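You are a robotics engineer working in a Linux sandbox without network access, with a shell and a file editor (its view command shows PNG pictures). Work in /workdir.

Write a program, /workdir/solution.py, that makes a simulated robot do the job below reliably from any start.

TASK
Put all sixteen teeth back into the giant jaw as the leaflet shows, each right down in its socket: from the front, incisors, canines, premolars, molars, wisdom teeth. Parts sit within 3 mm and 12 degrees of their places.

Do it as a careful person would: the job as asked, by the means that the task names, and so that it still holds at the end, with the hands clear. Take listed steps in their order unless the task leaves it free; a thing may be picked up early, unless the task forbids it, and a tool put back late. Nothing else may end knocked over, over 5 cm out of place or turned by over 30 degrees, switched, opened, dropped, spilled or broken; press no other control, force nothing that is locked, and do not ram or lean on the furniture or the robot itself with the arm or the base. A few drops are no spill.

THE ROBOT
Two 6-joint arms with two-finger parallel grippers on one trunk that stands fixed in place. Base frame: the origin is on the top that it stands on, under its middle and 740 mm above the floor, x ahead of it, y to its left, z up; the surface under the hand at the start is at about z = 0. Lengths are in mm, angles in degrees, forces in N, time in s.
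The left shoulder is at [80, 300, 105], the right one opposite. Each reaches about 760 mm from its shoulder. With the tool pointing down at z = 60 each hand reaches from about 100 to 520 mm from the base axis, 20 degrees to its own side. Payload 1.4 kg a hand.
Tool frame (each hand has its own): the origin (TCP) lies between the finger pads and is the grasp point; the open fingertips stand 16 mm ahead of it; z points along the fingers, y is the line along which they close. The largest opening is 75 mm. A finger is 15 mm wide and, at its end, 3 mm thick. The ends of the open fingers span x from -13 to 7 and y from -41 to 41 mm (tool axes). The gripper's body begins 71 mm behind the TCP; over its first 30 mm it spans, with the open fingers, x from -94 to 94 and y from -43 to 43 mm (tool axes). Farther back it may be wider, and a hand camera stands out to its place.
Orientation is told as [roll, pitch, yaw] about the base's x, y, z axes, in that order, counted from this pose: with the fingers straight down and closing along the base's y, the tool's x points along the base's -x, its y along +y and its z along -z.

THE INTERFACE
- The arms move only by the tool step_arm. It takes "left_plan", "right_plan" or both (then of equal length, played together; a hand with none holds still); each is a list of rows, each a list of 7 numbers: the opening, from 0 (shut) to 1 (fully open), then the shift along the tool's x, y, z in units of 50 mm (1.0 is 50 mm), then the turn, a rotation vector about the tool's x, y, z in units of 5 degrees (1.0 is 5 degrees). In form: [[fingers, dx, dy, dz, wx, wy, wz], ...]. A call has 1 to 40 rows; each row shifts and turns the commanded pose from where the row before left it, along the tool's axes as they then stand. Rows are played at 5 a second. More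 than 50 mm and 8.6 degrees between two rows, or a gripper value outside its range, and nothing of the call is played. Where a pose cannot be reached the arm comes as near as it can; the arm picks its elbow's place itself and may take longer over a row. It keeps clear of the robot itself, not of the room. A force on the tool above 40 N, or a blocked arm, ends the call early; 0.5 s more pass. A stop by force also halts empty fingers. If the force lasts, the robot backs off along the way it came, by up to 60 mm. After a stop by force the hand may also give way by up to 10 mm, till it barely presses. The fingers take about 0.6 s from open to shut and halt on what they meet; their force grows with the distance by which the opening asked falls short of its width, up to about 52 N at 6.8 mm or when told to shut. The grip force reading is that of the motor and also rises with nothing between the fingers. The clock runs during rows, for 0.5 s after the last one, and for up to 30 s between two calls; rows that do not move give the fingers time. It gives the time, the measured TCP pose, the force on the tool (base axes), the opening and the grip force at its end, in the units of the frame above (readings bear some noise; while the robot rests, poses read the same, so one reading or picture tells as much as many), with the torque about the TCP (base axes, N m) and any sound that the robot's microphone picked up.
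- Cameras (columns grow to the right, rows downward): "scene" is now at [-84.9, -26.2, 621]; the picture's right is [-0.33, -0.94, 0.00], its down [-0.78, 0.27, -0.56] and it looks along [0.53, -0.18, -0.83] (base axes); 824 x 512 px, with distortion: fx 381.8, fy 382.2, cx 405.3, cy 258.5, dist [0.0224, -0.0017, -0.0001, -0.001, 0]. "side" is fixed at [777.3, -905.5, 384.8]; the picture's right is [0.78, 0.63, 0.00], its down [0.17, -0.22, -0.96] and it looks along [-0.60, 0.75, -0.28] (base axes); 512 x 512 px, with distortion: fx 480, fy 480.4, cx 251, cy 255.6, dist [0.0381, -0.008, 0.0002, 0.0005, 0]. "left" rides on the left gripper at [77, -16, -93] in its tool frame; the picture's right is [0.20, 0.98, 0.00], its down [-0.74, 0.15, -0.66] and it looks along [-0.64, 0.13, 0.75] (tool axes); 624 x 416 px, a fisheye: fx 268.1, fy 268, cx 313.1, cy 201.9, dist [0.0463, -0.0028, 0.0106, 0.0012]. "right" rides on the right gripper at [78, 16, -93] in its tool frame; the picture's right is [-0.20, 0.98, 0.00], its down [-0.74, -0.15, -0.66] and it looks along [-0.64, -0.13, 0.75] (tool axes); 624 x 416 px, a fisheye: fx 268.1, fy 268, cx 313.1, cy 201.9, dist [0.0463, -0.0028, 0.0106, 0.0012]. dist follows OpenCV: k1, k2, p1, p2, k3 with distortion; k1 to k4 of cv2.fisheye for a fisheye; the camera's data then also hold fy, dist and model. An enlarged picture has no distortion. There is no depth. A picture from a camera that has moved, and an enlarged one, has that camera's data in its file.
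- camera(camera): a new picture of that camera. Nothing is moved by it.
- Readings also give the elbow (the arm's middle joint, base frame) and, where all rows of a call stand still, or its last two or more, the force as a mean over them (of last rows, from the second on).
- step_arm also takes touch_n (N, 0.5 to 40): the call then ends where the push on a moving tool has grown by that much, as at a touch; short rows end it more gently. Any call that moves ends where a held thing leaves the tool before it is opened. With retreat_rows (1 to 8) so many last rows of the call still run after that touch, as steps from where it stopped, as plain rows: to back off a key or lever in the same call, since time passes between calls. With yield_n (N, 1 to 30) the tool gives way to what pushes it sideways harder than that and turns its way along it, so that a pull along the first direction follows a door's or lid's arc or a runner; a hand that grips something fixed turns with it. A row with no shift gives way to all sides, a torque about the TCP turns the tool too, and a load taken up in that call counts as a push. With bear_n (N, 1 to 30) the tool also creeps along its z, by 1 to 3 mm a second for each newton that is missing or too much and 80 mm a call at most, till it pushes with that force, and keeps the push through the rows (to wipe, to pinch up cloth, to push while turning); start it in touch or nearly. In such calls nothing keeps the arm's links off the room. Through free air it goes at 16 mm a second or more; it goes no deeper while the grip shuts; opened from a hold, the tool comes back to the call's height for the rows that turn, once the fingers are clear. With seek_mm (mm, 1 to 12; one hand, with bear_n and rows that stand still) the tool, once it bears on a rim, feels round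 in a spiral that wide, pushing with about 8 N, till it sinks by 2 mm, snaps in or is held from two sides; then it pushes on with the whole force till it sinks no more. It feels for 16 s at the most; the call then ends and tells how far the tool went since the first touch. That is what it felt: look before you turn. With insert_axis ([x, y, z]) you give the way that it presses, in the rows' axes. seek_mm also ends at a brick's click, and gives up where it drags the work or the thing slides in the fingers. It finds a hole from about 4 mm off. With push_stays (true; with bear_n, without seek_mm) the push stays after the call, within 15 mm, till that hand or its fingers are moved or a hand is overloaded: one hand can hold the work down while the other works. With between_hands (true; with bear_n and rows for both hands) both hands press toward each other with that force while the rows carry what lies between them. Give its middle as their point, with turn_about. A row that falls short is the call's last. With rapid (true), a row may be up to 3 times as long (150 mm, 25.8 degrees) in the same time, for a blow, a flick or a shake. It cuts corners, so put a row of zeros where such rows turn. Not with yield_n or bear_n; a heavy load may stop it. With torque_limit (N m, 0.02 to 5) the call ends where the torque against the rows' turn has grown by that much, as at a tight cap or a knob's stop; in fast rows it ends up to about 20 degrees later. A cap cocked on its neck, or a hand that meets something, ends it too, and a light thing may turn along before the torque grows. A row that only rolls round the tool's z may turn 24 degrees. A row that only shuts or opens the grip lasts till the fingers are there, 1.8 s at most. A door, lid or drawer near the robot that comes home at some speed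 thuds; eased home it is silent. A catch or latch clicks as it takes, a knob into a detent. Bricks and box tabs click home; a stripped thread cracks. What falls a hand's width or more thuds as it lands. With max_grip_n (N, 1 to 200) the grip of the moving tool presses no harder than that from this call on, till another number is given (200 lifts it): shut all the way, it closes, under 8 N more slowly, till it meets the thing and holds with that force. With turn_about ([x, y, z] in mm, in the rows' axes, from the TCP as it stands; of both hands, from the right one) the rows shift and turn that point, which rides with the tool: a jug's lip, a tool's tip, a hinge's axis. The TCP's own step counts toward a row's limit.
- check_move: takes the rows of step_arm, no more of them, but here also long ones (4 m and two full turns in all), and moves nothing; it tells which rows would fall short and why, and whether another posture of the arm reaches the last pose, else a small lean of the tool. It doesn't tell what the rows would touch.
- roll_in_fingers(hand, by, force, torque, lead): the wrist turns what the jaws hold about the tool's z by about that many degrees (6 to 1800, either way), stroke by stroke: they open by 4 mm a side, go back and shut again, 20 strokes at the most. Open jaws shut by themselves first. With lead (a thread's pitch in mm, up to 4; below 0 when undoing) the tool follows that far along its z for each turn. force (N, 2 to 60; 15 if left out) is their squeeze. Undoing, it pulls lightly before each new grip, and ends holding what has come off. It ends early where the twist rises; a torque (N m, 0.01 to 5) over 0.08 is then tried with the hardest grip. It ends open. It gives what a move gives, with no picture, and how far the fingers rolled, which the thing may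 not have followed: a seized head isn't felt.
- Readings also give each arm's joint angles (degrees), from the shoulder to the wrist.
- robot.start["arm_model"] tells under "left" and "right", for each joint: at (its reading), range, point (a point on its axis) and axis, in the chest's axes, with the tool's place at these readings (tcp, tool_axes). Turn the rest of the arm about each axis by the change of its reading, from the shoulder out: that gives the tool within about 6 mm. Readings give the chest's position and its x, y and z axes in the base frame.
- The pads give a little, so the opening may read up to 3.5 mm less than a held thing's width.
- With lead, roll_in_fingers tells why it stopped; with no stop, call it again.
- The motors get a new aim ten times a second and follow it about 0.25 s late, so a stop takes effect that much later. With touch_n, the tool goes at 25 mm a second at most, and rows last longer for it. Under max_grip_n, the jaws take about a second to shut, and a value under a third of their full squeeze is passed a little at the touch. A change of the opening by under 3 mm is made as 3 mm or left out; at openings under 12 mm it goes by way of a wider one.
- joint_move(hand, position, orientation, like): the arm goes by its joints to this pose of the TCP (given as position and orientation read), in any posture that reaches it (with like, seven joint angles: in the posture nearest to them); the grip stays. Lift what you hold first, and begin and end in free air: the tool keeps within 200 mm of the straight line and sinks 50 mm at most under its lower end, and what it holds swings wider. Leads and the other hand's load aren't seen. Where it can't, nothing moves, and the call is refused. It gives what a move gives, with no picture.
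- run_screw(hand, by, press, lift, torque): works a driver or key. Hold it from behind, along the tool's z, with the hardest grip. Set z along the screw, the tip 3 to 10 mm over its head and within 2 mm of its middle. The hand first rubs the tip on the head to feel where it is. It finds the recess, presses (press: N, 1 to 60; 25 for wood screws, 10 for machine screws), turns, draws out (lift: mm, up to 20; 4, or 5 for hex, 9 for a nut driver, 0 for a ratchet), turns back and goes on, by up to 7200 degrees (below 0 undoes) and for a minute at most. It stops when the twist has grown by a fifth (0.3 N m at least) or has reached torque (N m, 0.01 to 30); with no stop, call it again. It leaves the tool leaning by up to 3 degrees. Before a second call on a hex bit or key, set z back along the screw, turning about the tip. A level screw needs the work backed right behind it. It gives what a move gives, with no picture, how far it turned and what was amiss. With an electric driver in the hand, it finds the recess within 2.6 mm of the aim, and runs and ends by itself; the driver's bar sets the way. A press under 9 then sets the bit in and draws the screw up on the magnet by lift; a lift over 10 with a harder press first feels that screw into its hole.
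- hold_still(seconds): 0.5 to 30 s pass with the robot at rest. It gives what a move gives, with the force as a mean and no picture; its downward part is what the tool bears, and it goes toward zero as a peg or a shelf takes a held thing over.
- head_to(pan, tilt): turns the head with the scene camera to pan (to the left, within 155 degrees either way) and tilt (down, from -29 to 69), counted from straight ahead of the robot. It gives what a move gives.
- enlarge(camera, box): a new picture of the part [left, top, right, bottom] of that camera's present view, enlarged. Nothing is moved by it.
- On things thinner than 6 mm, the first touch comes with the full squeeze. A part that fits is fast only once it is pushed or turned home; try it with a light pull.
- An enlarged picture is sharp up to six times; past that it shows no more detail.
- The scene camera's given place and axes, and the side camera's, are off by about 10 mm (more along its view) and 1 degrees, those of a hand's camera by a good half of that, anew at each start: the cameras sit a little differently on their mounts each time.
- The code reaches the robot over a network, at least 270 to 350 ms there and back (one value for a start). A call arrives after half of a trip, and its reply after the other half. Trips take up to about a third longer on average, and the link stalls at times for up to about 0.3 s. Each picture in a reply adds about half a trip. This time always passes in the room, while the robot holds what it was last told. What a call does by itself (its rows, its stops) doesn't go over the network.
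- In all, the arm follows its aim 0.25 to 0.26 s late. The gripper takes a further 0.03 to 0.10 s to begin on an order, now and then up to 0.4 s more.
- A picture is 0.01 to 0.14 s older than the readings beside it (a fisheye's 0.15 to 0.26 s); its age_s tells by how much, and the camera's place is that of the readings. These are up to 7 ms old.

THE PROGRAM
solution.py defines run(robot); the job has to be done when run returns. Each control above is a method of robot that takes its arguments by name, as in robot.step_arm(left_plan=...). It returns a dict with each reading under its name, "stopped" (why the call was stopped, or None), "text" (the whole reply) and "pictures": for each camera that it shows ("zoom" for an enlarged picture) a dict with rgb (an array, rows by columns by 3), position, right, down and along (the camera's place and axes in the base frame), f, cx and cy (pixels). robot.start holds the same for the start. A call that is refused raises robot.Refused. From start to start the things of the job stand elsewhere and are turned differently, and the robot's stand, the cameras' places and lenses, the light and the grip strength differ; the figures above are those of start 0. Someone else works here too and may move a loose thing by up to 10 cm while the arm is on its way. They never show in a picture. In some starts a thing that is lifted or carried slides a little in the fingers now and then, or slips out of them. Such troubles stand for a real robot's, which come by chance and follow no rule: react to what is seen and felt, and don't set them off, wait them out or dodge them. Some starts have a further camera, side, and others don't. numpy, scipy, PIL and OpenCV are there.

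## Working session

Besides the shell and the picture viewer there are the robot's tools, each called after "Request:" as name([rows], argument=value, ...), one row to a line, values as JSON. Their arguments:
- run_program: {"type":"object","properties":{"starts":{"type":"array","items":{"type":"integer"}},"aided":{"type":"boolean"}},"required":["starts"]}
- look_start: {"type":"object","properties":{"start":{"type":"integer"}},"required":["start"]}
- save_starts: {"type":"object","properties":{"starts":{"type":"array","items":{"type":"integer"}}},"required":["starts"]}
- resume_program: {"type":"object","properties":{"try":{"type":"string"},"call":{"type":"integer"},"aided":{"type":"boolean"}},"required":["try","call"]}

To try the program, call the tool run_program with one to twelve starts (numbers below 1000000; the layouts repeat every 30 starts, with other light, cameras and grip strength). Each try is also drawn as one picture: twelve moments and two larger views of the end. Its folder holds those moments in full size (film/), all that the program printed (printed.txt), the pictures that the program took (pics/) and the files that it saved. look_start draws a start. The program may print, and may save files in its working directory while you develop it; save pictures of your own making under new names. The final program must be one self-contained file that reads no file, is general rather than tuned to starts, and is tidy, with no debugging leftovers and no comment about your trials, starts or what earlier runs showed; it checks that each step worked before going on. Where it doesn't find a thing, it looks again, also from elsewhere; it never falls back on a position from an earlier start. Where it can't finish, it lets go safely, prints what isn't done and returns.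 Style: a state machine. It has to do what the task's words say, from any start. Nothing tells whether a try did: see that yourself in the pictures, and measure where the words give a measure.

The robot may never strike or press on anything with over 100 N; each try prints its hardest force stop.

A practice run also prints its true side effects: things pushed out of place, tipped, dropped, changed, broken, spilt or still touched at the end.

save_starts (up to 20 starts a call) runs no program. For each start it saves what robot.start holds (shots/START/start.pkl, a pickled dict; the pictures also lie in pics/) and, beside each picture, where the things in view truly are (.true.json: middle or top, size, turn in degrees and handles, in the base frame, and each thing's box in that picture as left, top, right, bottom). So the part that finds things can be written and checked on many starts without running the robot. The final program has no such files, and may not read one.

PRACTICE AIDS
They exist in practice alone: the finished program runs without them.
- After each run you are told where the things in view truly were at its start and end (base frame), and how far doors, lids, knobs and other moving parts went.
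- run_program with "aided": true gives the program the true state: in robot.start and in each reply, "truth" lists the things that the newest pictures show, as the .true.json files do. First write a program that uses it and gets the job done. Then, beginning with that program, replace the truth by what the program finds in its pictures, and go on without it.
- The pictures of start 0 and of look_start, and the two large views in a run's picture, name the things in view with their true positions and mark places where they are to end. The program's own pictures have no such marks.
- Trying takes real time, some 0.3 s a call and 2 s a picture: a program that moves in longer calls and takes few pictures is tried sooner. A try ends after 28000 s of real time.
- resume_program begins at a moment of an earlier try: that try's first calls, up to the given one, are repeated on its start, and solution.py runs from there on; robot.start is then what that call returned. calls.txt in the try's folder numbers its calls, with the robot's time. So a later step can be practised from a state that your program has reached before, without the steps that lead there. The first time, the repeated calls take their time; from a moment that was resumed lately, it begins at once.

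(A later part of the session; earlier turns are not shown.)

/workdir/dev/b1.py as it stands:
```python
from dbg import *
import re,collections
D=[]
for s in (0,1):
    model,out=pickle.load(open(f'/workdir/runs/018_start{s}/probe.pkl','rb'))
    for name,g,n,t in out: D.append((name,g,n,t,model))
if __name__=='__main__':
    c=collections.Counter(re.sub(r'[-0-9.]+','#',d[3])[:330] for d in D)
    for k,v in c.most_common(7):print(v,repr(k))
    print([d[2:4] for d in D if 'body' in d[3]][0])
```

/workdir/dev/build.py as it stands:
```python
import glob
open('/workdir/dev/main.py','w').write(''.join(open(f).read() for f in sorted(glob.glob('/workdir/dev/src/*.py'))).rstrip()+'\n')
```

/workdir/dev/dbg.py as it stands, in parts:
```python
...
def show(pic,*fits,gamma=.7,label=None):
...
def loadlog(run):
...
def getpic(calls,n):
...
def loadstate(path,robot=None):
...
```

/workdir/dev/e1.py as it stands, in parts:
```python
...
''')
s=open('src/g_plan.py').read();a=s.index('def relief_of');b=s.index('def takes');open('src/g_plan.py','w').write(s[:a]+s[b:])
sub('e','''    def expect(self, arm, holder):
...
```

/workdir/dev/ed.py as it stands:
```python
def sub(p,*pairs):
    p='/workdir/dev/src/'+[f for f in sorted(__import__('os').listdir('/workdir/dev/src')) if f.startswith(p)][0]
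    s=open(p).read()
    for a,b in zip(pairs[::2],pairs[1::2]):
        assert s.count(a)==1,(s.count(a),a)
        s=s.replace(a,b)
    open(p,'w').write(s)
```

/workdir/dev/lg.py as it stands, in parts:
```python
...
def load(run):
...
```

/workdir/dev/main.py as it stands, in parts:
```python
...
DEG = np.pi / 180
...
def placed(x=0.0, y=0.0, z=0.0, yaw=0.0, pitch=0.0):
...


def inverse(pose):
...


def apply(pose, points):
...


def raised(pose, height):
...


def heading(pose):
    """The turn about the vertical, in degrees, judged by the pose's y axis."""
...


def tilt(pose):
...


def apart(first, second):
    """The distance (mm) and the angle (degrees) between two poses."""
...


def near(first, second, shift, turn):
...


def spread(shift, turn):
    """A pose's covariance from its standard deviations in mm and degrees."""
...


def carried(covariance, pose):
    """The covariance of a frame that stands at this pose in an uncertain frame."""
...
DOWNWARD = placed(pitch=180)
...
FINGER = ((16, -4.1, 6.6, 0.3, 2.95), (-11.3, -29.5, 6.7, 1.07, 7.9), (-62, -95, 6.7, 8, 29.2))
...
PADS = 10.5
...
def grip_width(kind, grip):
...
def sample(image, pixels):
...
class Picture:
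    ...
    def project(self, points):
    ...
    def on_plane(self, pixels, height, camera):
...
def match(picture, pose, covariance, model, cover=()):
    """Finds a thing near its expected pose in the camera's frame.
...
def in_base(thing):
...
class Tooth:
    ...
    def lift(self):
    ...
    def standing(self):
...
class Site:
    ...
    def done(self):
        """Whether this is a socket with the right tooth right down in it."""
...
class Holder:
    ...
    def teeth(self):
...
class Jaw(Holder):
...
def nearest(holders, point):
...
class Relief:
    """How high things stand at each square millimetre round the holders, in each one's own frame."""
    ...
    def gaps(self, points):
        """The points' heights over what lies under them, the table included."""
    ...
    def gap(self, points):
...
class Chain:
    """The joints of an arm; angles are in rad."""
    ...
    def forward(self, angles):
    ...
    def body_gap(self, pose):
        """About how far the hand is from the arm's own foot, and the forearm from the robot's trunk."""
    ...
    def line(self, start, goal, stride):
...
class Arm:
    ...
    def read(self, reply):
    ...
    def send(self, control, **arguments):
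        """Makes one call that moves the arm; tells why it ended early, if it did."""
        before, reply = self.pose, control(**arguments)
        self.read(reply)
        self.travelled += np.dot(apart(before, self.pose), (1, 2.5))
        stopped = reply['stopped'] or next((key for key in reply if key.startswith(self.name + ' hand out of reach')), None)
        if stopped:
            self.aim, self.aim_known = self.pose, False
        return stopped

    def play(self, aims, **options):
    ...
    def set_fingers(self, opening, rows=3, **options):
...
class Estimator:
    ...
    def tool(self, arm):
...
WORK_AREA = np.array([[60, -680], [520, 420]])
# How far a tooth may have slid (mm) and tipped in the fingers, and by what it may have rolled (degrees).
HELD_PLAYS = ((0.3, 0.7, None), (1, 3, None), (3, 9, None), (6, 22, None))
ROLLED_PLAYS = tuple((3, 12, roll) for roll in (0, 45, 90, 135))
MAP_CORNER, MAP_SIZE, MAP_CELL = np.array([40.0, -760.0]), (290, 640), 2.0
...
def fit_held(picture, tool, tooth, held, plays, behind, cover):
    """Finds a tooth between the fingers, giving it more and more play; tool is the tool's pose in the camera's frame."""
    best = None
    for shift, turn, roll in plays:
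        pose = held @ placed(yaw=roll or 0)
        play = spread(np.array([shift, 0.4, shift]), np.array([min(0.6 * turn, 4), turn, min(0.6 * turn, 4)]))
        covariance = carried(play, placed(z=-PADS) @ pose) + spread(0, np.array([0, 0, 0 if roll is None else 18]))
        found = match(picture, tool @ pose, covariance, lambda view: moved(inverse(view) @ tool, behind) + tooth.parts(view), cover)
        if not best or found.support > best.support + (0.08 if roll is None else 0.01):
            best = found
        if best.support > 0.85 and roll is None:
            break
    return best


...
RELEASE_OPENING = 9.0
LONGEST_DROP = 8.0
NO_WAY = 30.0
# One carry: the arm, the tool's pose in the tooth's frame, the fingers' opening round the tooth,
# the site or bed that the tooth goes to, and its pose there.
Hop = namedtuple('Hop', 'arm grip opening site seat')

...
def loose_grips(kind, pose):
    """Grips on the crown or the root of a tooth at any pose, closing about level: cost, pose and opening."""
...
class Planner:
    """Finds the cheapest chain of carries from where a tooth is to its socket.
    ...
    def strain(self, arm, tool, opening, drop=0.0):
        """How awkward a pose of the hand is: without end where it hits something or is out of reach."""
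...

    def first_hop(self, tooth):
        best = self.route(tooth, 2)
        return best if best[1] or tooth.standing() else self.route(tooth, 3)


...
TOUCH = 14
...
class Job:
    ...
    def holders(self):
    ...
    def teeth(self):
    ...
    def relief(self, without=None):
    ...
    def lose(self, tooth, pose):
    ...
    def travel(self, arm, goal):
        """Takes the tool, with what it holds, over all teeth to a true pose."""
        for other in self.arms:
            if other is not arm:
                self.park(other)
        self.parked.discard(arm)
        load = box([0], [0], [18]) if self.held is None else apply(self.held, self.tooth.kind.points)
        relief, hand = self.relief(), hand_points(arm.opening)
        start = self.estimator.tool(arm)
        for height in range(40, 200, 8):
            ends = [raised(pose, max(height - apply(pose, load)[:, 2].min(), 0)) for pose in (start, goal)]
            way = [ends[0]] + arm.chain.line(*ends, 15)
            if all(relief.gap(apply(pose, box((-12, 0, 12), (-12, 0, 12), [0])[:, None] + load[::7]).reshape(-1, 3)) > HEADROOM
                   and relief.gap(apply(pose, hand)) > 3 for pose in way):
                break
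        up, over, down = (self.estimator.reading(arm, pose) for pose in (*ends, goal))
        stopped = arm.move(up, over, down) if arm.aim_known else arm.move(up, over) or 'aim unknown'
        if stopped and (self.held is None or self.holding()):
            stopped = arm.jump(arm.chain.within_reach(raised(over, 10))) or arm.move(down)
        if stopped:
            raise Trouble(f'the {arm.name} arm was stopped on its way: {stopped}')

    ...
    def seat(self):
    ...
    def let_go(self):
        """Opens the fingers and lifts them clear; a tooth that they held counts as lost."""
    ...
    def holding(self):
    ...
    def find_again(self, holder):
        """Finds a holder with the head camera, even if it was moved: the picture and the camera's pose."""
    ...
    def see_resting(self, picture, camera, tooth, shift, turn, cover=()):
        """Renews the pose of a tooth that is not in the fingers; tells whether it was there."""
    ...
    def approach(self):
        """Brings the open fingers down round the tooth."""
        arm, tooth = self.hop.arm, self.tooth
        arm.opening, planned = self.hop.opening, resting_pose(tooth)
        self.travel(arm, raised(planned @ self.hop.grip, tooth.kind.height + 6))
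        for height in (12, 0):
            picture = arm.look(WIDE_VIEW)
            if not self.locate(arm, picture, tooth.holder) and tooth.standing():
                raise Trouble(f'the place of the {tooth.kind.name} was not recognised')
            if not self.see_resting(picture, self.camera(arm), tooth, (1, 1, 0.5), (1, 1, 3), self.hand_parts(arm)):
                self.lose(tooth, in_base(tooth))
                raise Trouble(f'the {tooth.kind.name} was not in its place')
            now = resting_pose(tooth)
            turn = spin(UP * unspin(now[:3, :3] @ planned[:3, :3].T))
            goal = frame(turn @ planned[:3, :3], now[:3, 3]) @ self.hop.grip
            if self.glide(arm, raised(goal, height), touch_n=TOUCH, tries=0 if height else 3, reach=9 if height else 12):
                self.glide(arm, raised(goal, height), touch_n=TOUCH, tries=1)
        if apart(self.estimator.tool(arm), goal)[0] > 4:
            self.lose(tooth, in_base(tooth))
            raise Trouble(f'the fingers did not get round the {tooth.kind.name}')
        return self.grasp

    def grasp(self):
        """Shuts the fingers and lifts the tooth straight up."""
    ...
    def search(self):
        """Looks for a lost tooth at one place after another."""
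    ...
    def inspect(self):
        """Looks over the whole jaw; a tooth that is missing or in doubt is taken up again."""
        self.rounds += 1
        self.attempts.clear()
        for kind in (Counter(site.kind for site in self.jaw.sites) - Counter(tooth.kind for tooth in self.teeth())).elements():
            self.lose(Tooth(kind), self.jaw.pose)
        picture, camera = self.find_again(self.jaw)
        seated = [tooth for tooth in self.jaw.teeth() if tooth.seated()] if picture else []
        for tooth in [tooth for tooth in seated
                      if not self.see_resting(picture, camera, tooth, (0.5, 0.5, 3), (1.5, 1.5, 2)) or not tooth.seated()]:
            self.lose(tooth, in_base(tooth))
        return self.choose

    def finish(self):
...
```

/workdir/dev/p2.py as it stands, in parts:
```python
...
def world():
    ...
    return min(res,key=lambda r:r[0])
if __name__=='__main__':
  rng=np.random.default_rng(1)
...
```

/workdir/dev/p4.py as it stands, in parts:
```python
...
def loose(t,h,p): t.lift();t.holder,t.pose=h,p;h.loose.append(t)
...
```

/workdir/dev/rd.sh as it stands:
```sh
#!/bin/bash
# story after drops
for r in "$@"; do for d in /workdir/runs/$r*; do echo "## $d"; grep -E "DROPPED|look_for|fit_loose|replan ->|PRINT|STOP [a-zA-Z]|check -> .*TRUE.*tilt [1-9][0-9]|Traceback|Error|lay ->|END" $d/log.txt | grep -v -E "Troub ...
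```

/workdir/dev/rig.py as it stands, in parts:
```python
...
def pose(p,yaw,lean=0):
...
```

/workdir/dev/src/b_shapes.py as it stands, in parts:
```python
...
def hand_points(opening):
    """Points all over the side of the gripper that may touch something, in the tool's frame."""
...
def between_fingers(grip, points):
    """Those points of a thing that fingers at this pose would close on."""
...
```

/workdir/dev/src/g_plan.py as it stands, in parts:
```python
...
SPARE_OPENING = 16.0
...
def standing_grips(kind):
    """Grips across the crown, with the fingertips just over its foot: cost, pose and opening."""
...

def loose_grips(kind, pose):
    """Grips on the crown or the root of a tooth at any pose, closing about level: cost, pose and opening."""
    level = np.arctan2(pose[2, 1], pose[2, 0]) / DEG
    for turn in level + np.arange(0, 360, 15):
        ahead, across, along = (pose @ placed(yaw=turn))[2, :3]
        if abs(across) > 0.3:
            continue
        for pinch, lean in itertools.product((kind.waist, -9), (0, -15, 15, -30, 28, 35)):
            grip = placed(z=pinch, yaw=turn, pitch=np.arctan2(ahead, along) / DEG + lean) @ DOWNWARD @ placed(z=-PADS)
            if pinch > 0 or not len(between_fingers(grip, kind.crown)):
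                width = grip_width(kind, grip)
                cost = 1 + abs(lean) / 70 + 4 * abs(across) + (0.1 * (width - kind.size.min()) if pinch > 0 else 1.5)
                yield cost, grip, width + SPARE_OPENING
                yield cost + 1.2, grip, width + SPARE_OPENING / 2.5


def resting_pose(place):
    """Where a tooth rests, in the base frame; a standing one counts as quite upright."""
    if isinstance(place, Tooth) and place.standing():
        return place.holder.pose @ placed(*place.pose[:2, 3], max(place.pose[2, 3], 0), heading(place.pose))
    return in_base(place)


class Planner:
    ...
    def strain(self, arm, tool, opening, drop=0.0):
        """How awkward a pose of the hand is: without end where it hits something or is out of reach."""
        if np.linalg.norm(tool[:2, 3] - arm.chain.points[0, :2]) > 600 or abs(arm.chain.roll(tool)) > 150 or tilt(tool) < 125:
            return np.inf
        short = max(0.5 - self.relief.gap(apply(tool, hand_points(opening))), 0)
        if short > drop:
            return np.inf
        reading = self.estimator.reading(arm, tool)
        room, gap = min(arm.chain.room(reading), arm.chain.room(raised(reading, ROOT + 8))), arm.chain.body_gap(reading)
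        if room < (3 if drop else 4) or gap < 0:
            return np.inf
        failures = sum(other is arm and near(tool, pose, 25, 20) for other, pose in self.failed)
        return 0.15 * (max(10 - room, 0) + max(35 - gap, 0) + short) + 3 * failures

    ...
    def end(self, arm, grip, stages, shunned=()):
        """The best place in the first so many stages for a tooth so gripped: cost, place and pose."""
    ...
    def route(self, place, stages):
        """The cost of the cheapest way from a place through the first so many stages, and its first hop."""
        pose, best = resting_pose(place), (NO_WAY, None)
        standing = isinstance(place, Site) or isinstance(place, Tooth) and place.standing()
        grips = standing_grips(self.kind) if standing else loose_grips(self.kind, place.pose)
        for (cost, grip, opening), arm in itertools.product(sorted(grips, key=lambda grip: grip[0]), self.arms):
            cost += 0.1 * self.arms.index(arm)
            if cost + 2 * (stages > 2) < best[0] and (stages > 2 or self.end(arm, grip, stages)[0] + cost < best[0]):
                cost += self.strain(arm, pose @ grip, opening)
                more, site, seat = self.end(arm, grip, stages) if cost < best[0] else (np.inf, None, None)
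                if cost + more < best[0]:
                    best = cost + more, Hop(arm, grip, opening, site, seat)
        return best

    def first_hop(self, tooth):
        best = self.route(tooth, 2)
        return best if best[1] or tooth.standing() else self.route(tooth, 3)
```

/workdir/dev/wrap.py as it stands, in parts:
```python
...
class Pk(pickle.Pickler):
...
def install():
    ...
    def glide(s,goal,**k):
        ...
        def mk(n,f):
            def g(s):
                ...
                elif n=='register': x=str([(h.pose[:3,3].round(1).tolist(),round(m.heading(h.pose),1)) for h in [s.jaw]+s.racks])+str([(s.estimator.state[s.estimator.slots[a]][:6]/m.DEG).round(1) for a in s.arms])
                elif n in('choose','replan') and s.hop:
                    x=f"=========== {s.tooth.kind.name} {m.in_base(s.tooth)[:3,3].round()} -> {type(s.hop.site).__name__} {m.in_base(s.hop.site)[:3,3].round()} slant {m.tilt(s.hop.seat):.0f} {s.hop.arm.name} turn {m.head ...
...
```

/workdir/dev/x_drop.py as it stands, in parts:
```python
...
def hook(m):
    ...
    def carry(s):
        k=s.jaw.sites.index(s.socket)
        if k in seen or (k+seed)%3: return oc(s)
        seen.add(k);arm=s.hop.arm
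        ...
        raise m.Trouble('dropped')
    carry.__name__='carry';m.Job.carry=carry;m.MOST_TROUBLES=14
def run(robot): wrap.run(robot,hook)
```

```bash
cd /workdir/dev; cat > p5.py <<'EOF'
from p2 import *
import itertools
def cases(N,seed=0):
    rng=np.random.default_rng(seed);out=[]
    for run in ('019_start0','019_start1'):
        job=loadstate(f'/workdir/runs/{run}/state/*finish*')
        for h in job.holders():
            for t in h.loose: out.append((job.estimator,job.arms,t,next(s for s in job.jaw.sites if s.kind is t.kind and not s.done())))
    while len(out)<N:
        W=arms,jaw,racks,est=world();k=rng.integers(16)
        for socket in jaw.sites[:k+1]:
            t=min([t for r in racks for t in r.teeth() if t.kind is socket.kind],key=lambda t:m.apart(m.in_base(t),m.in_base(socket))[0]);t.put(socket,socket.pose)
        t.lift();rel=m.Relief([jaw]+racks)
        while True:
            x,y=rng.uniform(250,385),rng.choice([-20,-300])+rng.uniform(-25,25);roll=rng.choice([0,90])
            p=m.placed(x,y,100,rng.uniform(-180,180),t.kind.lying if roll else 82)@m.placed(yaw=roll);p=m.raised(p,-rel.gap(m.apply(p,t.kind.points)))
            if p[2,3]<17:break
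        h=m.nearest([jaw]+racks,p[:3,3]);t.holder,t.pose=h,m.inverse(h.pose)@p;h.loose.append(t);out.append((est,arms,t,socket))
    return out
if __name__=='__main__':
    cs=cases(int(sys.argv[1]));res=[];t0=time.time()
    for est,arms,t,socket in cs:
        P=m.Planner(est,arms,t,socket);c,h=P.first_hop(t);p=m.in_base(t)
        if len(res)<5:
            gs=[P.relief.gap(m.apply(p@g,m.hand_points(o))) for _,g,o in m.loose_grips(t.kind,t.pose)]
            print(t.kind.name,p[:3,3].round(),'axis',p[:3,2].round(2),len(gs),'free',sum(np.array(gs)>.5),'best',np.round(max(gs),1),round(c,1))
        res.append(round(float(c),1))
    print(res,sum(np.array(res)<30),'of',len(res),round(time.time()-t0))
EOF
python p5.py 35
```

```text
wisdom tooth [330. -27.  13.] axis [-0.89  0.37  0.28] 90 free 0 best -12.8 30.0
incisor [331. -15.  11.] axis [-0.84 -0.52 -0.15] 106 free 0 best -22.8 30.0
canine [300. -22.  12.] axis [-0.9   0.41 -0.13] 102 free 0 best -5.4 30.0
molar [ 375. -107.   23.] axis [-0.55 -0.47  0.69] 72 free 0 best -4.5 30.0
wisdom tooth [ 314. -289.   11.] axis [-0.86 -0.45  0.24] 90 free 0 best -12.1 30.0
[30.0, 30.0, 30.0, 30.0, 30.0, 30.0, 30.0, 4.2, 30.0, 4.0, 30.0, 30.0, 3.8, 7.7, 8.9, 4.2, 4.8, 6.7, 6.2, 4.8, 30.0, 30.0, 7.2, 30.0, 5.4, 4.9, 30.0, 30.0, 30.0, 3.9, 7.5, 30.0, 30.0, 3.6, 3.8] 17 of 35 59
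```

```bash
cd /workdir/dev; cat > p6.py <<'EOF'
from p5 import *
from main import placed,apply,DEG,DOWNWARD,PADS,grip_width,between_fingers
def rich(kind,pose,pinches,skews,depths,spares,leans,lim):
    level=np.arctan2(pose[2,1],pose[2,0])/DEG
    for turn in level+np.arange(0,360,15):
        ahead,across,along=(pose@placed(yaw=turn))[2,:3]
        if abs(across)>lim: continue
        for pinch,lean,skew,d in itertools.product(pinches(kind),leans,skews,depths):
            grip=placed(z=pinch,yaw=turn,pitch=np.arctan2(ahead,along)/DEG+lean)@DOWNWARD@placed(z=-d,yaw=skew)
            w=grip_width(kind,grip)
            for s in spares: yield grip,w+s
cs=cases(35)
base=dict(pinches=lambda k:(k.waist,-9),skews=(0,),depths=(10.5,),spares=(6.4,),leans=(0,-15,15,-30,28,35),lim=.3)
for name,ch in dict(base={},pinch=dict(pinches=lambda k:(k.waist,k.waist+6,2,-6,-12,-18)),skew=dict(skews=(0,20,-20,35,-35)),depth=dict(depths=(13.5,)),spare=dict(spares=(3.5,)),lim=dict(lim=.55),
   all=dict(pinches=lambda k:(k.waist,k.waist+6,-7,-15),skews=(0,25,-25),depths=(13,),spares=(5,),lim=.55)).items():
    r=[]
    for est,arms,t,socket in cs:
        rel=m.Relief(est.holders,t);p=m.in_base(t);n=0
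        for g,o in rich(t.kind,t.pose,**{**base,**ch}):
            n+=rel.gap(apply(p@g,m.hand_points(round(o))))>.5
        r.append(int(n))
    print(name,np.count_nonzero(r),r,flush=True)
EOF
python p6.py
```

```text
base 21 [0, 0, 0, 0, 0, 0, 0, 2, 0, 15, 2, 0, 3, 5, 16, 8, 9, 7, 1, 7, 11, 0, 6, 0, 13, 8, 4, 4, 0, 11, 4, 0, 0, 6, 23]
pinch 23 [0, 0, 0, 0, 0, 0, 0, 10, 0, 41, 6, 0, 7, 12, 37, 18, 21, 21, 5, 16, 35, 1, 16, 0, 39, 22, 9, 12, 2, 29, 6, 0, 0, 18, 56]
skew 21 [0, 0, 0, 0, 0, 0, 0, 2, 0, 71, 4, 0, 15, 23, 42, 26, 23, 16, 12, 40, 36, 0, 6, 0, 45, 14, 19, 9, 0, 52, 18, 0, 0, 23, 69]
depth 24 [0, 0, 1, 0, 0, 0, 0, 5, 0, 19, 5, 0, 13, 9, 22, 11, 16, 10, 7, 11, 13, 1, 10, 0, 23, 17, 6, 10, 2, 19, 5, 0, 0, 11, 31]
spare 23 [0, 0, 0, 0, 0, 0, 0, 7, 0, 15, 3, 0, 4, 5, 16, 7, 11, 10, 4, 8, 11, 1, 7, 0, 16, 14, 6, 4, 2, 13, 5, 0, 0, 11, 24]
lim 21 [0, 0, 0, 0, 0, 0, 0, 2, 0, 15, 2, 0, 3, 5, 24, 9, 9, 7, 1, 12, 11, 0, 6, 0, 13, 8, 4, 4, 0, 11, 4, 0, 0, 6, 23]
all 27 [2, 0, 10, 6, 1, 0, 0, 16, 0, 133, 50, 0, 62, 77, 99, 52, 67, 42, 51, 111, 76, 7, 19, 0, 112, 58, 56, 74, 4, 110, 63, 0, 0, 61, 151]
```

```bash
cd /workdir/dev; python - <<'EOF'
s=open('p6.py').read();a=s.index('for name,ch in');b=s.index('    r=[]')
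A="pinches=lambda k:(k.waist,k.waist+6,-7,-15),depths=(13,),spares=(5,)"
s=s[:a]+f"for name,ch in dict(noskew=dict({A},lim=.55),nolim=dict({A},skews=(0,25,-25)),neither=dict({A}),skew15=dict({A},skews=(0,15,-15),lim=.55)).items():\n"+s[b:]
open('p6.py','w').write(s)
EOF
python p6.py
```

```text
noskew 25 [0, 0, 3, 2, 0, 0, 0, 13, 0, 42, 15, 0, 24, 23, 44, 16, 31, 22, 15, 31, 28, 1, 19, 0, 42, 34, 15, 25, 4, 40, 17, 0, 0, 26, 59]
nolim 26 [1, 0, 10, 5, 0, 0, 0, 16, 0, 102, 50, 0, 52, 56, 73, 43, 53, 42, 51, 70, 62, 5, 19, 0, 107, 58, 51, 74, 4, 86, 49, 0, 0, 55, 149]
neither 25 [0, 0, 3, 2, 0, 0, 0, 13, 0, 32, 15, 0, 21, 17, 33, 15, 23, 22, 15, 20, 25, 1, 19, 0, 42, 34, 14, 25, 4, 34, 14, 0, 0, 25, 58]
skew15 27 [0, 0, 8, 4, 1, 0, 0, 25, 0, 134, 59, 0, 59, 77, 124, 59, 74, 65, 52, 99, 77, 10, 29, 0, 115, 84, 52, 79, 6, 115, 49, 0, 1, 68, 176]
```

```bash
cd /workdir/dev; python - <<'EOF'
from dbg import *
from b1 import D
C,F=loadlog('019_start0');c=m.Chain(C[0][2]['arm_model']['right'],m.placed(0,0,105))
for j in (53,73,90,106,198):
    r=C[j][2];k=[x for x in r if 'out of reach' in x]
    print(j,str(r[k[0]])[:90],r['right_joint angles'],round(c.body_gap(c.forward(np.array(r['right_joint angles'])[c.used]*m.DEG))))
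X,Y=pickle.load(open('body.pkl','rb'));ch={d[0]:m.Chain(d[4][d[0]],m.placed(0,0,105)) for d in D[::700]}
g=np.array([ch[x[0]].body_gap(x[1]) for x in X]);q=np.array([x[3] for x in X])/m.DEG
for a,b in((0,130),(130,140),(140,145),(145,150),(150,155),(155,180)):
    print(a,b,[(int(Y[s].sum()),int(s.sum())) for lo,hi in((0,15),(15,35),(35,999)) for s in[(g>=lo)&(g<hi)&(q[:,2]>=a)&(q[:,2]<b)]])
EOF
```

```text
53 row 24 (row 24: the arm would meet the robot's body; short by 4.0 mm and 4.0 degrees) [-61.7, -16.6, 0.0, 144.0, 69.1, 68.0, 54.4] 21
73 row 1 (row 1: the arm would meet the robot's body; short by 4.0 mm and 0.0 degrees) [-54.3, -34.2, 0.0, 152.8, 61.5, 77.9, 85.9] 8
90 row 20 (row 20: the arm would meet the robot's body; short by 4.0 mm and 5.0 degrees) [-61.1, -22.1, 0.0, 144.1, 68.8, 71.2, 62.4] 22
106 row 23 (row 23: the arm would meet the robot's body; short by 4.0 mm and 0.0 degrees) [-69.6, -25.7, 0.0, 149.2, 67.0, 67.5, 65.0] 11
198 row 3 (row 3: the arm would meet the robot's body; short by 3.0 mm and 0.0 degrees) [-69.8, -25.8, 0.0, 149.3, 67.2, 67.7, 64.8] 9
0 130 [(1, 18), (2, 66), (1, 689)]
130 140 [(10, 26), (6, 48), (0, 131)]
140 145 [(8, 17), (5, 15), (1, 40)]
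145 150 [(5, 8), (3, 17), (4, 20)]
150 155 [(8, 10), (4, 8), (1, 7)]
155 180 [(3, 6), (0, 1), (0, 1)]
```

```bash
cd /workdir/dev; python - <<'EOF'
from ed import sub
s=open('src/g_plan.py').read();a=s.index('def loose_grips');b=s.index('def resting_pose')
s=s[:a]+'''def loose_grips(kind, pose, cramped):
    """Grips on the crown or the root of a tooth at any pose, closing about level: cost, pose and opening.

    For a cramped place there are also grips that are off the middle, askew, or with the very fingertips.
    """
    pinches = {kind.waist: 0.0, -7: 1.5, **({kind.waist + 6: 1.5, -15: 3.0} if cramped else {})}
    fits = [(0.0, PADS, SPARE_OPENING), (1.2, PADS, 7.0), (2.5, PADS + 2.5, 5.0)][:2 + cramped]
    skews = (0, -15, 15) if cramped else (0,)
    level = np.arctan2(pose[2, 1], pose[2, 0]) / DEG
    for turn in level + np.arange(0, 360, 15):
        ahead, across, along = (pose @ placed(yaw=turn))[2, :3]
        if abs(across) > 0.3:
            continue
        for pinch, lean, skew, (cost, depth, spare) in itertools.product(pinches, (0, -15, 15, -30, 28, 35), skews, fits):
            grip = placed(z=pinch, yaw=turn, pitch=np.arctan2(ahead, along) / DEG + lean) @ DOWNWARD @ placed(z=-depth, yaw=skew)
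            if pinch > 0 or not len(between_fingers(grip, kind.crown)):
                width = grip_width(kind, grip)
                cost += 1 + pinches[pinch] + abs(lean) / 70 + abs(skew) / 8 + 4 * abs(across) + 0.1 * max(width - kind.size.min(), 0)
                yield cost, grip, round(width + spare)


'''+s[b:]
open('src/g_plan.py','w').write(s)
sub('g','''        standing = isinstance(place, Site) or isinstance(place, Tooth) and place.standing()
        grips = standing_grips(self.kind) if standing else loose_grips(self.kind, place.pose)
''','''        fallen = isinstance(place, Tooth) and not place.standing()
        grips = loose_grips(self.kind, place.pose, fallen) if fallen or isinstance(place, Bed) else standing_grips(self.kind)
''','(stages > 2 or self.end(','(fallen or self.end(',
'''near(tool, pose, 25, 20)''','near(tool, pose, 25, 25)','return 0.15 * (max(10 - room, 0) + max(35 - gap, 0) + short) + 3 * failures','return 0.15 * (max(10 - room, 0) + short) + max(40 - gap, 0) ** 2 / 80 + 4 * failures',
'''        best = self.route(tooth, 2)
        return best if best[1] or tooth.standing() else self.route(tooth, 3)
''','''        best = self.route(tooth, 2)
        return best if best[0] < 7 or tooth.standing() else self.route(tooth, 3)
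''')
sub('f','''        play = spread(np.array([shift, 0.4, shift]), np.array([min(0.6 * turn, 4), turn, min(0.6 * turn, 4)]))
        covariance = carried(play, placed(z=-PADS) @ pose) + spread(0, np.array([0, 0, 0 if roll is None else 18]))
''','''        covariance = carried(spread(np.array([shift, 0.4, shift]), np.array([skew, turn, skew])), placed(z=-PADS) @ pose)
        if roll is not None:
            covariance += spread(0, np.array([0, 0, 18]))
''','for shift, turn, roll in plays:','for shift, turn, skew, roll in plays:',
'''# How far a tooth may have slid (mm) and tipped in the fingers, and by what it may have rolled (degrees).
HELD_PLAYS = ((0.3, 0.7, None), (1, 3, None), (3, 9, None), (6, 22, None))
ROLLED_PLAYS = tuple((3, 12, roll) for roll in (0, 45, 90, 135))''','''# How far a held tooth may have slid (mm), turned between the pads and against them, and by what it
# may have rolled about its own axis (degrees).
HELD_PLAYS = ((0.3, 0.7, 0.4, None), (1, 3, 1.8, None), (3, 9, 4, None), (6, 22, 4, None))
ROLLED_PLAYS = tuple((3, 12, 8, roll) for roll in (0, 45, 90, 135))''')
EOF
sed -i 's/m.loose_grips(t.kind,t.pose)/m.loose_grips(t.kind,t.pose,True)/' p5.py; python build.py; (python p5.py 35 > o1.txt & python p2.py 3 > o2.txt; wait); cat o1.txt o2.txt
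```

```text
wisdom tooth [330. -27.  13.] axis [-0.89  0.37  0.28] 758 free 0 best -4.6 30.0
incisor [331. -15.  11.] axis [-0.84 -0.52 -0.15] 874 free 0 best -19.0 30.0
canine [300. -22.  12.] axis [-0.9   0.41 -0.13] 867 free 6 best 3.3 7.0
molar [ 375. -107.   23.] axis [-0.55 -0.47  0.69] 702 free 6 best 3.8 7.6
wisdom tooth [ 314. -289.   11.] axis [-0.86 -0.45  0.24] 768 free 0 best -5.9 30.0
[30.0, 30.0, 7.0, 7.6, 30.0, 30.0, 30.0, 5.2, 30.0, 4.2, 22.2, 30.0, 3.8, 7.0, 8.3, 4.2, 4.9, 7.0, 6.5, 4.8, 6.2, 11.0, 7.2, 30.0, 5.6, 6.0, 8.0, 21.0, 9.4, 4.0, 6.0, 30.0, 11.9, 4.2, 4.0] 26 of 35 103
r10:1.0 r15:1.1 r10:1.0 r15:1.2 r10:1.0 r10:1.0 r10:1.0 r10:1.0 r10:1.0 *l10:2.1 r10:1.0 r10:1.0 r10:1.0 r10:1.0 *l10:2.1 r10:1.0 r15:1.1 r25:1.9 8
r10:1.0 l15:1.2 r10:1.0 l15:1.2 r10:1.0 r10:1.0 r10:1.0 r10:1.0 r10:1.0 *l10:2.1 r10:1.0 r10:1.0 r10:1.0 r10:1.0 l15:2.1 r15:1.1 r25:1.9 8
r10:1.0 r15:1.3 r10:1.0 l15:1.3 r10:1.0 r10:1.0 r10:1.0 r10:1.0 r10:1.0 *l10:2.1 r10:1.0 r10:1.0 r10:1.0 r10:1.0 *l10:2.1 r10:1.0 r15:1.1 r25:1.9 9
```

```bash
cd /workdir/dev; python - <<'EOF'
from ed import sub
sub('g','''    def first_hop(self, tooth):
        best = self.route(tooth, 2)
        return best if best[0] < 7 or tooth.standing() else self.route(tooth, 3)
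''','''    def stroke(self, tooth):
        """The best stroke of the fingertips that rakes a tooth out of a cramped place, and its cost."""
        points, best = apply(in_base(tooth), self.kind.points), (NO_WAY, None)
        for way, side, lean in itertools.product(range(-180, 180, 12), (0, -4, 4, -8, 8), (0, -12, 12, 22)):
            track = placed(*points.mean(axis=0)[:2], points[:, 2].min() + 3, way) @ placed(y=side)
            along = apply(inverse(track), points)[:, 0]
            start = track @ placed(x=along.max() + 11 + max(-lean, 0) / 4, pitch=lean) @ DOWNWARD @ placed(z=-FINGER[0][0])
            moving = np.vstack([apply(start, hand_points(RAKE_OPENING)), apply(track, [along.min(), 0, 12])])
            shifts = (-length * track[:3, 0] for length in range(0, 130, 10))
            clear = list(itertools.takewhile(lambda shift: self.relief.gap(moving + shift) > 0.5, shifts))
            for arm in self.arms if len(clear) > 3 else ():
                end = placed(*clear[-1])
                cost = 18 - len(clear) / 2 + abs(side) / 4 + abs(way) / 45
                if cost < best[0]:
                    cost += self.strain(arm, start, RAKE_OPENING) + self.strain(arm, end @ start, RAKE_OPENING)
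                if cost < best[0]:
                    best = cost, Hop(arm, inverse(in_base(tooth)) @ start, RAKE_OPENING, None, end)
        return best

    def first_hop(self, tooth):
        """What to do with a tooth next, and the cost of the whole way."""
        best = self.route(tooth, 2)
        if best[0] > 7 and not tooth.standing():
            best = self.route(tooth, 3)
        if best[0] > 14 and not tooth.site:
            best = min(best, self.stroke(tooth), key=lambda choice: choice[0])
        return best
''','''# the site or bed that the tooth goes to, and its pose there.
''','''# the site or bed that the tooth goes to, and its pose there. A hop with no site is a stroke that
# only pushes the tooth; seat is then the tool's shift.
''','LONGEST_DROP = 8.0','RAKE_OPENING = 8.0\nLONGEST_DROP = 8.0')
sub('h','''        return self.grasp

''','''        return self.grasp if self.hop.site else self.rake

    def rake(self):
        """Pushes a tooth that cannot be gripped out of its cramped place."""
        arm = self.hop.arm
        self.glide(arm, self.hop.seat @ self.estimator.tool(arm), touch_n=TOUCH, tries=0)
        self.lose(self.tooth, self.estimator.tool(arm) @ inverse(self.hop.grip))
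        self.let_go()
        return self.choose

''')
s=open('wrap.py').read()
s=s.replace("elif n in('choose','replan') and s.hop:","elif n=='choose' and s.hop and not s.hop.site: x=f'RAKE {s.hop.arm.name} {s.hop.seat[:3,3].round()}'\n                elif n in('choose','replan') and s.hop:")
open('wrap.py','w').write(s)
s=open('p5.py').read().replace("res.append(round(float(c),1))","res.append(round(float(c),1))\n        if h and not h.site:print('rake',h.arm.name,p[:3,3].round(),h.seat[:3,3].round(),round(180-m.tilt(p@h.grip)))")
open('p5.py','w').write(s)
EOF
sed -i 's/DROPPED|/DROPPED|RAKE|/' rd.sh; python build.py; python p5.py 35 | tail -n 16
```

```text
wisdom tooth [330. -27.  13.] axis [-0.89  0.37  0.28] 758 free 0 best -4.6 30.0
incisor [331. -15.  11.] axis [-0.84 -0.52 -0.15] 874 free 0 best -19.0 30.0
canine [300. -22.  12.] axis [-0.9   0.41 -0.13] 867 free 6 best 3.3 7.0
molar [ 375. -107.   23.] axis [-0.55 -0.47  0.69] 702 free 6 best 3.8 7.6
wisdom tooth [ 314. -289.   11.] axis [-0.86 -0.45  0.24] 768 free 0 best -5.9 15.5
rake right [ 314. -289.   11.] [-40.  -0.  -0.] 12
rake left [347. -19.  15.] [29.  6. -0.] 22
rake right [ 259. -303.    7.] [20. 35. -0.] 0
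rake right [ 267. -311.   10.] [-29.  -6.  -0.] 12
rake right [ 252. -301.    7.] [ -37. -114.   -0.] 12
[30.0, 30.0, 7.0, 7.6, 15.5, 19.7, 30.0, 5.2, 30.0, 4.2, 20.9, 21.1, 3.8, 7.0, 8.3, 4.2, 4.9, 7.0, 6.5, 4.8, 6.2, 11.0, 7.2, 30.0, 5.6, 6.0, 8.0, 15.1, 9.4, 4.0, 6.0, 30.0, 11.9, 4.2, 4.0] 29 of 35 113
```

```bash
cd /workdir/dev; cat > p7.py <<'EOF'
from p5 import *
cs=cases(35);idx=[0,1,4,5,6,8,11,23,31]
og=m.Jaw.gum;os_=m.Jaw.slabs
def test(name):
    r=[]
    for i in idx:
        est,arms,t,socket=cs[i];P=m.Planner(est,arms,t,socket);c,h=P.stroke(t)
        r.append((int(np.linalg.norm(h.seat[:3,3])) if h else 0))
    print(name,r,flush=True)
test('base')
m.Jaw.slabs=lambda s:[x+[40,0,0] if x[:,0].max()>300 else x for x in os_(s)];test('leaflet+40');m.Jaw.slabs=os_
m.Jaw.gum=lambda s:[m.apply(site.pose,m.box(*((-h,h) for h in site.kind.size/2+4),[0])) for site in s.sites];test('gum-4');m.Jaw.gum=og
m.RAKE_OPENING=0.;test('shut')
m.PLATE=m.PLATE*[1,.94,1];test('shut, plate-7')
est,arms,t,socket=cs[0];rel=m.Relief(est.holders);H=est.holders[0]
xs,ys=np.meshgrid(np.arange(170,450),np.arange(-330,30));p=np.c_[xs.ravel(),ys.ravel(),xs.ravel()*0.]
z=-rel.gaps(p).reshape(xs.shape);im=cv2.applyColorMap(np.clip(z*3,0,255).astype(np.uint8).T[::-1,::-1].copy(),cv2.COLORMAP_VIRIDIS)
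C,F=loadlog('019_start0');n=[i for i,c in enumerate(C) if c[0]=='enlarge' and c[1]['camera']=='scene'][-1];pic=getpic(C,n)
cv2.imwrite('/workdir/v/a.jpg',cv2.hconcat([cv2.resize(im,(720,560),interpolation=0),cv2.resize(show(pic),(720,560))]))
EOF
python p7.py
```

```text
base [0, 0, 40, 30, 0, 0, 30, 0, 0]
leaflet+40 [0, 0, 40, 120, 40, 120, 30, 70, 30]
gum-4 [0, 0, 40, 30, 0, 0, 30, 0, 0]
shut [0, 0, 40, 30, 0, 0, 30, 0, 0]
shut, plate-7 [0, 0, 40, 30, 0, 0, 30, 0, 0]
```

View /workdir/v/a.jpg

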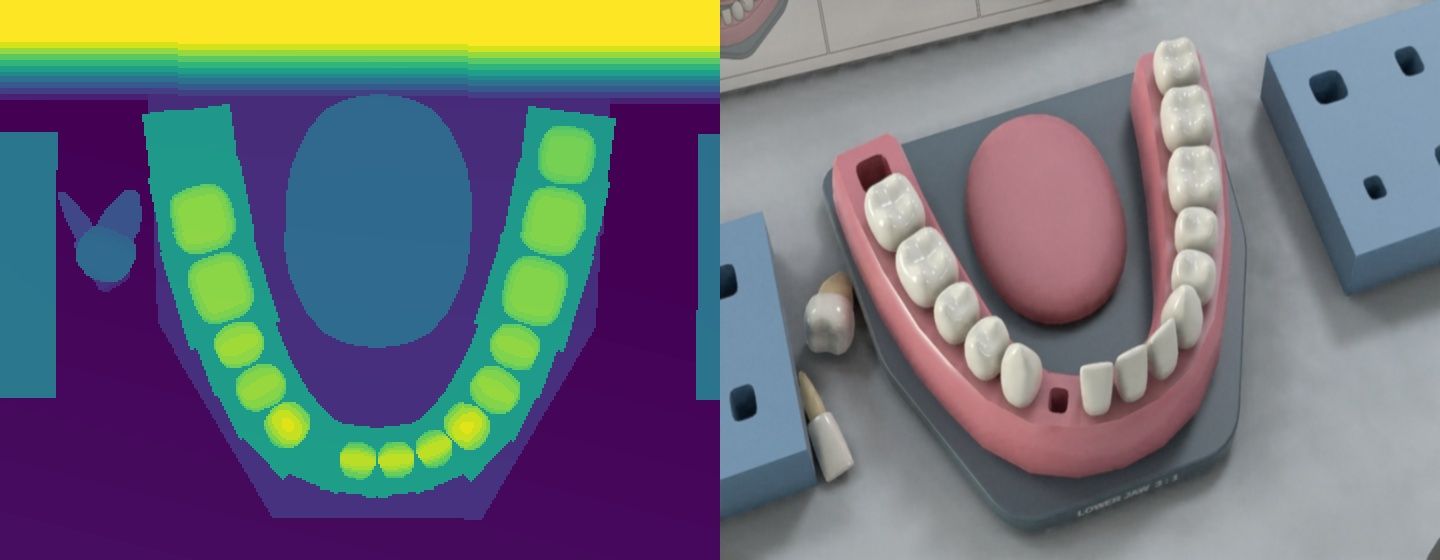

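```bash
cd /workdir/dev; python - <<'EOF'
from dbg import *
ims=[]
for s in (8,9,10,11,12,13,14,15,16,17,18,19):
    C,F=loadlog(f'013_start{s}');n=[i for i,c in enumerate(C) if c[0]=='camera'][0];pic=getpic(C,n)
    k=[f for f in F if f[1]['who']=='fit_holder'][0];n2=k[1]['n'];p2=getpic(C,n2);J=p2.pose@k[2]['pose']
    mid=p2.on_plane(p2.project(k[2]['pose'][:3,3]),47,p2.pose);J=m.placed(*mid,m.heading(J))
    xs,ys=np.meshgrid(np.arange(260,20,-1.),np.arange(330,-330,-2.),indexing='ij')
    P=m.apply(J,np.dstack([xs,ys,xs*0-47]));im=m.sample(pic.rgb,pic.project(m.apply(m.inverse(pic.pose),P)))[...,::-1].astype(np.uint8).copy()
    for x in(102,150,200):cv2.line(im,(0,260-x),(20,260-x),(0,0,255));cv2.line(im,(310,260-x),(330,260-x),(0,0,255))
    ims.append(im)
cv2.imwrite('/workdir/v/a.jpg',cv2.vconcat([cv2.hconcat(ims[i:i+4]) for i in(0,4,8)]))
EOF
```

```text
(no output)
```

View /workdir/v/a.jpg

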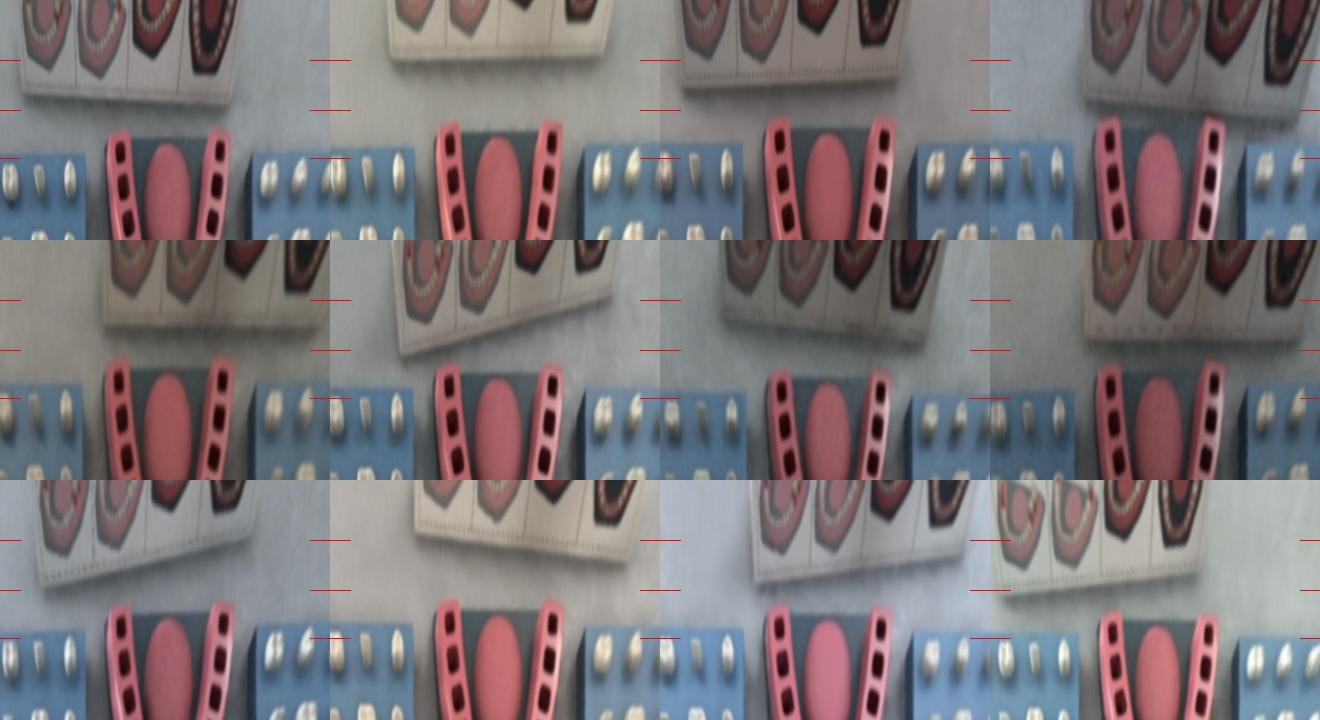

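```bash
cd /workdir/dev; python - <<'EOF'
from ed import sub
s=open('src/g_plan.py').read();a=s.index('    def stroke(');b=s.index('    def first_hop')
s=s[:a]+'''    def stroke(self, tooth):
        """The best stroke of the fingertips that rakes a tooth out of a cramped place, and its cost."""
        points, best = apply(in_base(tooth), self.kind.points), (NO_WAY, None)
        hand = hand_points(RAKE_OPENING)
        for way, side, turn, lean in itertools.product(range(-180, 180, 12), (0, -4, 4, -8, 8), (0, -45, 45, -90, 90),
                                                       (0, -12, 12, -24, 24)):
            track = placed(*points.mean(axis=0)[:2], points[:, 2].min() + 3, way) @ placed(y=side)
            along = apply(inverse(track), points)[:, 0]
            start = track @ placed(x=along.max() + 12, yaw=turn, pitch=lean) @ DOWNWARD @ placed(z=-FINGER[0][0])
            moving = np.vstack([apply(start, hand), apply(track, [along.min(), 0, 12])])
            shifts = (-length * track[:3, 0] for length in range(0, 130, 10))
            clear = list(itertools.takewhile(lambda shift: self.relief.gap(moving + shift) > 0.5, shifts))
            for arm in self.arms if len(clear) > 3 else ():
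                end, cost = placed(*clear[-1]), 18 - len(clear) / 2 + abs(side) / 4 + (abs(way) + abs(turn)) / 45
                if cost < best[0]:
                    cost += self.strain(arm, start, RAKE_OPENING) + self.strain(arm, end @ start, RAKE_OPENING)
                if cost < best[0]:
                    best = cost, Hop(arm, inverse(in_base(tooth)) @ start, RAKE_OPENING, None, end)
        return best

'''+s[b:]
open('src/g_plan.py','w').write(s)
sub('h','''        for kind in (Counter(''','''        for kind in (Counter(''','''        picture, camera = self.find_again(self.jaw)
        seated = [tooth for tooth in self.jaw.teeth() if tooth.seated()] if picture else []
        for tooth in [tooth for tooth in seated
                      if not self.see_resting(picture, camera, tooth, (0.5, 0.5, 3), (1.5, 1.5, 2)) or not tooth.seated()]:
            self.lose(tooth, in_base(tooth))
''','''        picture, camera = self.find_again(self.jaw)
        unseen = [tooth for tooth in self.teeth() if picture and tooth.seated()
                  and not self.see_resting(picture, camera, tooth, (0.5, 0.5, 3), (1.5, 1.5, 2))]
        for tooth in self.teeth():
            if tooth in unseen or not tooth.seated():
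                self.lose(tooth, in_base(tooth))
''')
s=open('p7.py').read();open('p7.py','w').write(s[:s.index("m.Jaw.slabs=lambda")].replace("test('base')","t0=time.time();test('base');print(time.time()-t0)"))
EOF
python build.py; python p7.py
```

```text
base [0, 0, 40, 30, 0, 0, 100, 120, 0]
12.075032949447632
```

```bash
cd /workdir/dev; python - <<'EOF'
from ed import sub
sub('h','''        if stopped and (self.held is None or self.holding()):
''','''        if stopped:
            arm.set_fingers(arm.opening, rows=5)
        if stopped and (self.held is None or self.holding()):
''')
s=open('x_drop.py').read().replace("(k+seed)%3","(k+seed)%4").replace("MOST_TROUBLES=14","MOST_TROUBLES=16");open('x_drop.py','w').write(s)
EOF
python build.py; cp x_drop.py ../solution.py
cat > ds.py <<'EOF'
"""compact story of each run's troubles"""
import sys,glob,re
for d in sorted(glob.glob(f'/workdir/runs/{sys.argv[1]}*')):
    out=[d.split('/')[-1]];hot=False
    for l in open(d+'/log.txt'):
        n=re.match(r'\[ *(\d+)',l);n=n and n.group(1);l=re.sub(r'\s+',' ',l)
        if 'DROPPED' in l: out.append(f"\n {n} DROP {l.split('DROPPED')[1][:5]}");hot=True
        elif 'look_for' in l:
            k=re.search(r'True \[ ?(\S+) (\S+) (\S+) ?\] tilt (\d+) (\w+)',l)
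            out.append(f"found({float(k[1]):.0f},{float(k[2]):.0f},{float(k[3]):.0f} t{k[4]} {k[5][0]})" if k else '.')
        elif 'RAKE' in l: out.append('RAKE'+l.split('RAKE')[1].replace(' ',''))
        elif 'replan ->' in l: out.append('>'+('bed' if 'Bed' in l else 'site/'+re.search(r'slant (\d+)',l)[1]))
        elif 'PRINT' in l and 'dropped' not in l: out.append(f"!{n} "+l.split('PRINT')[1].replace('Trouble: ','').replace('the ','')[:48]+'!')
        elif 'inspect ->' in l: out.append('\n INSPECT')
        elif 'check ->' in l and hot:
            k=re.search(r'seat \[ ?(\S+) (\S+) (\S+)',l);out.append(f'chk(z{float(k[3]):.0f})' if k else f'chk{n}?')
            if k and abs(float(k[3]))<2 and out[-2][:3]=='chk':hot=False
        elif 'Traceback' in l or 'Error' in l: out.append(l)
    print(' '.join(out))
EOF
```

```text
(no output)
```

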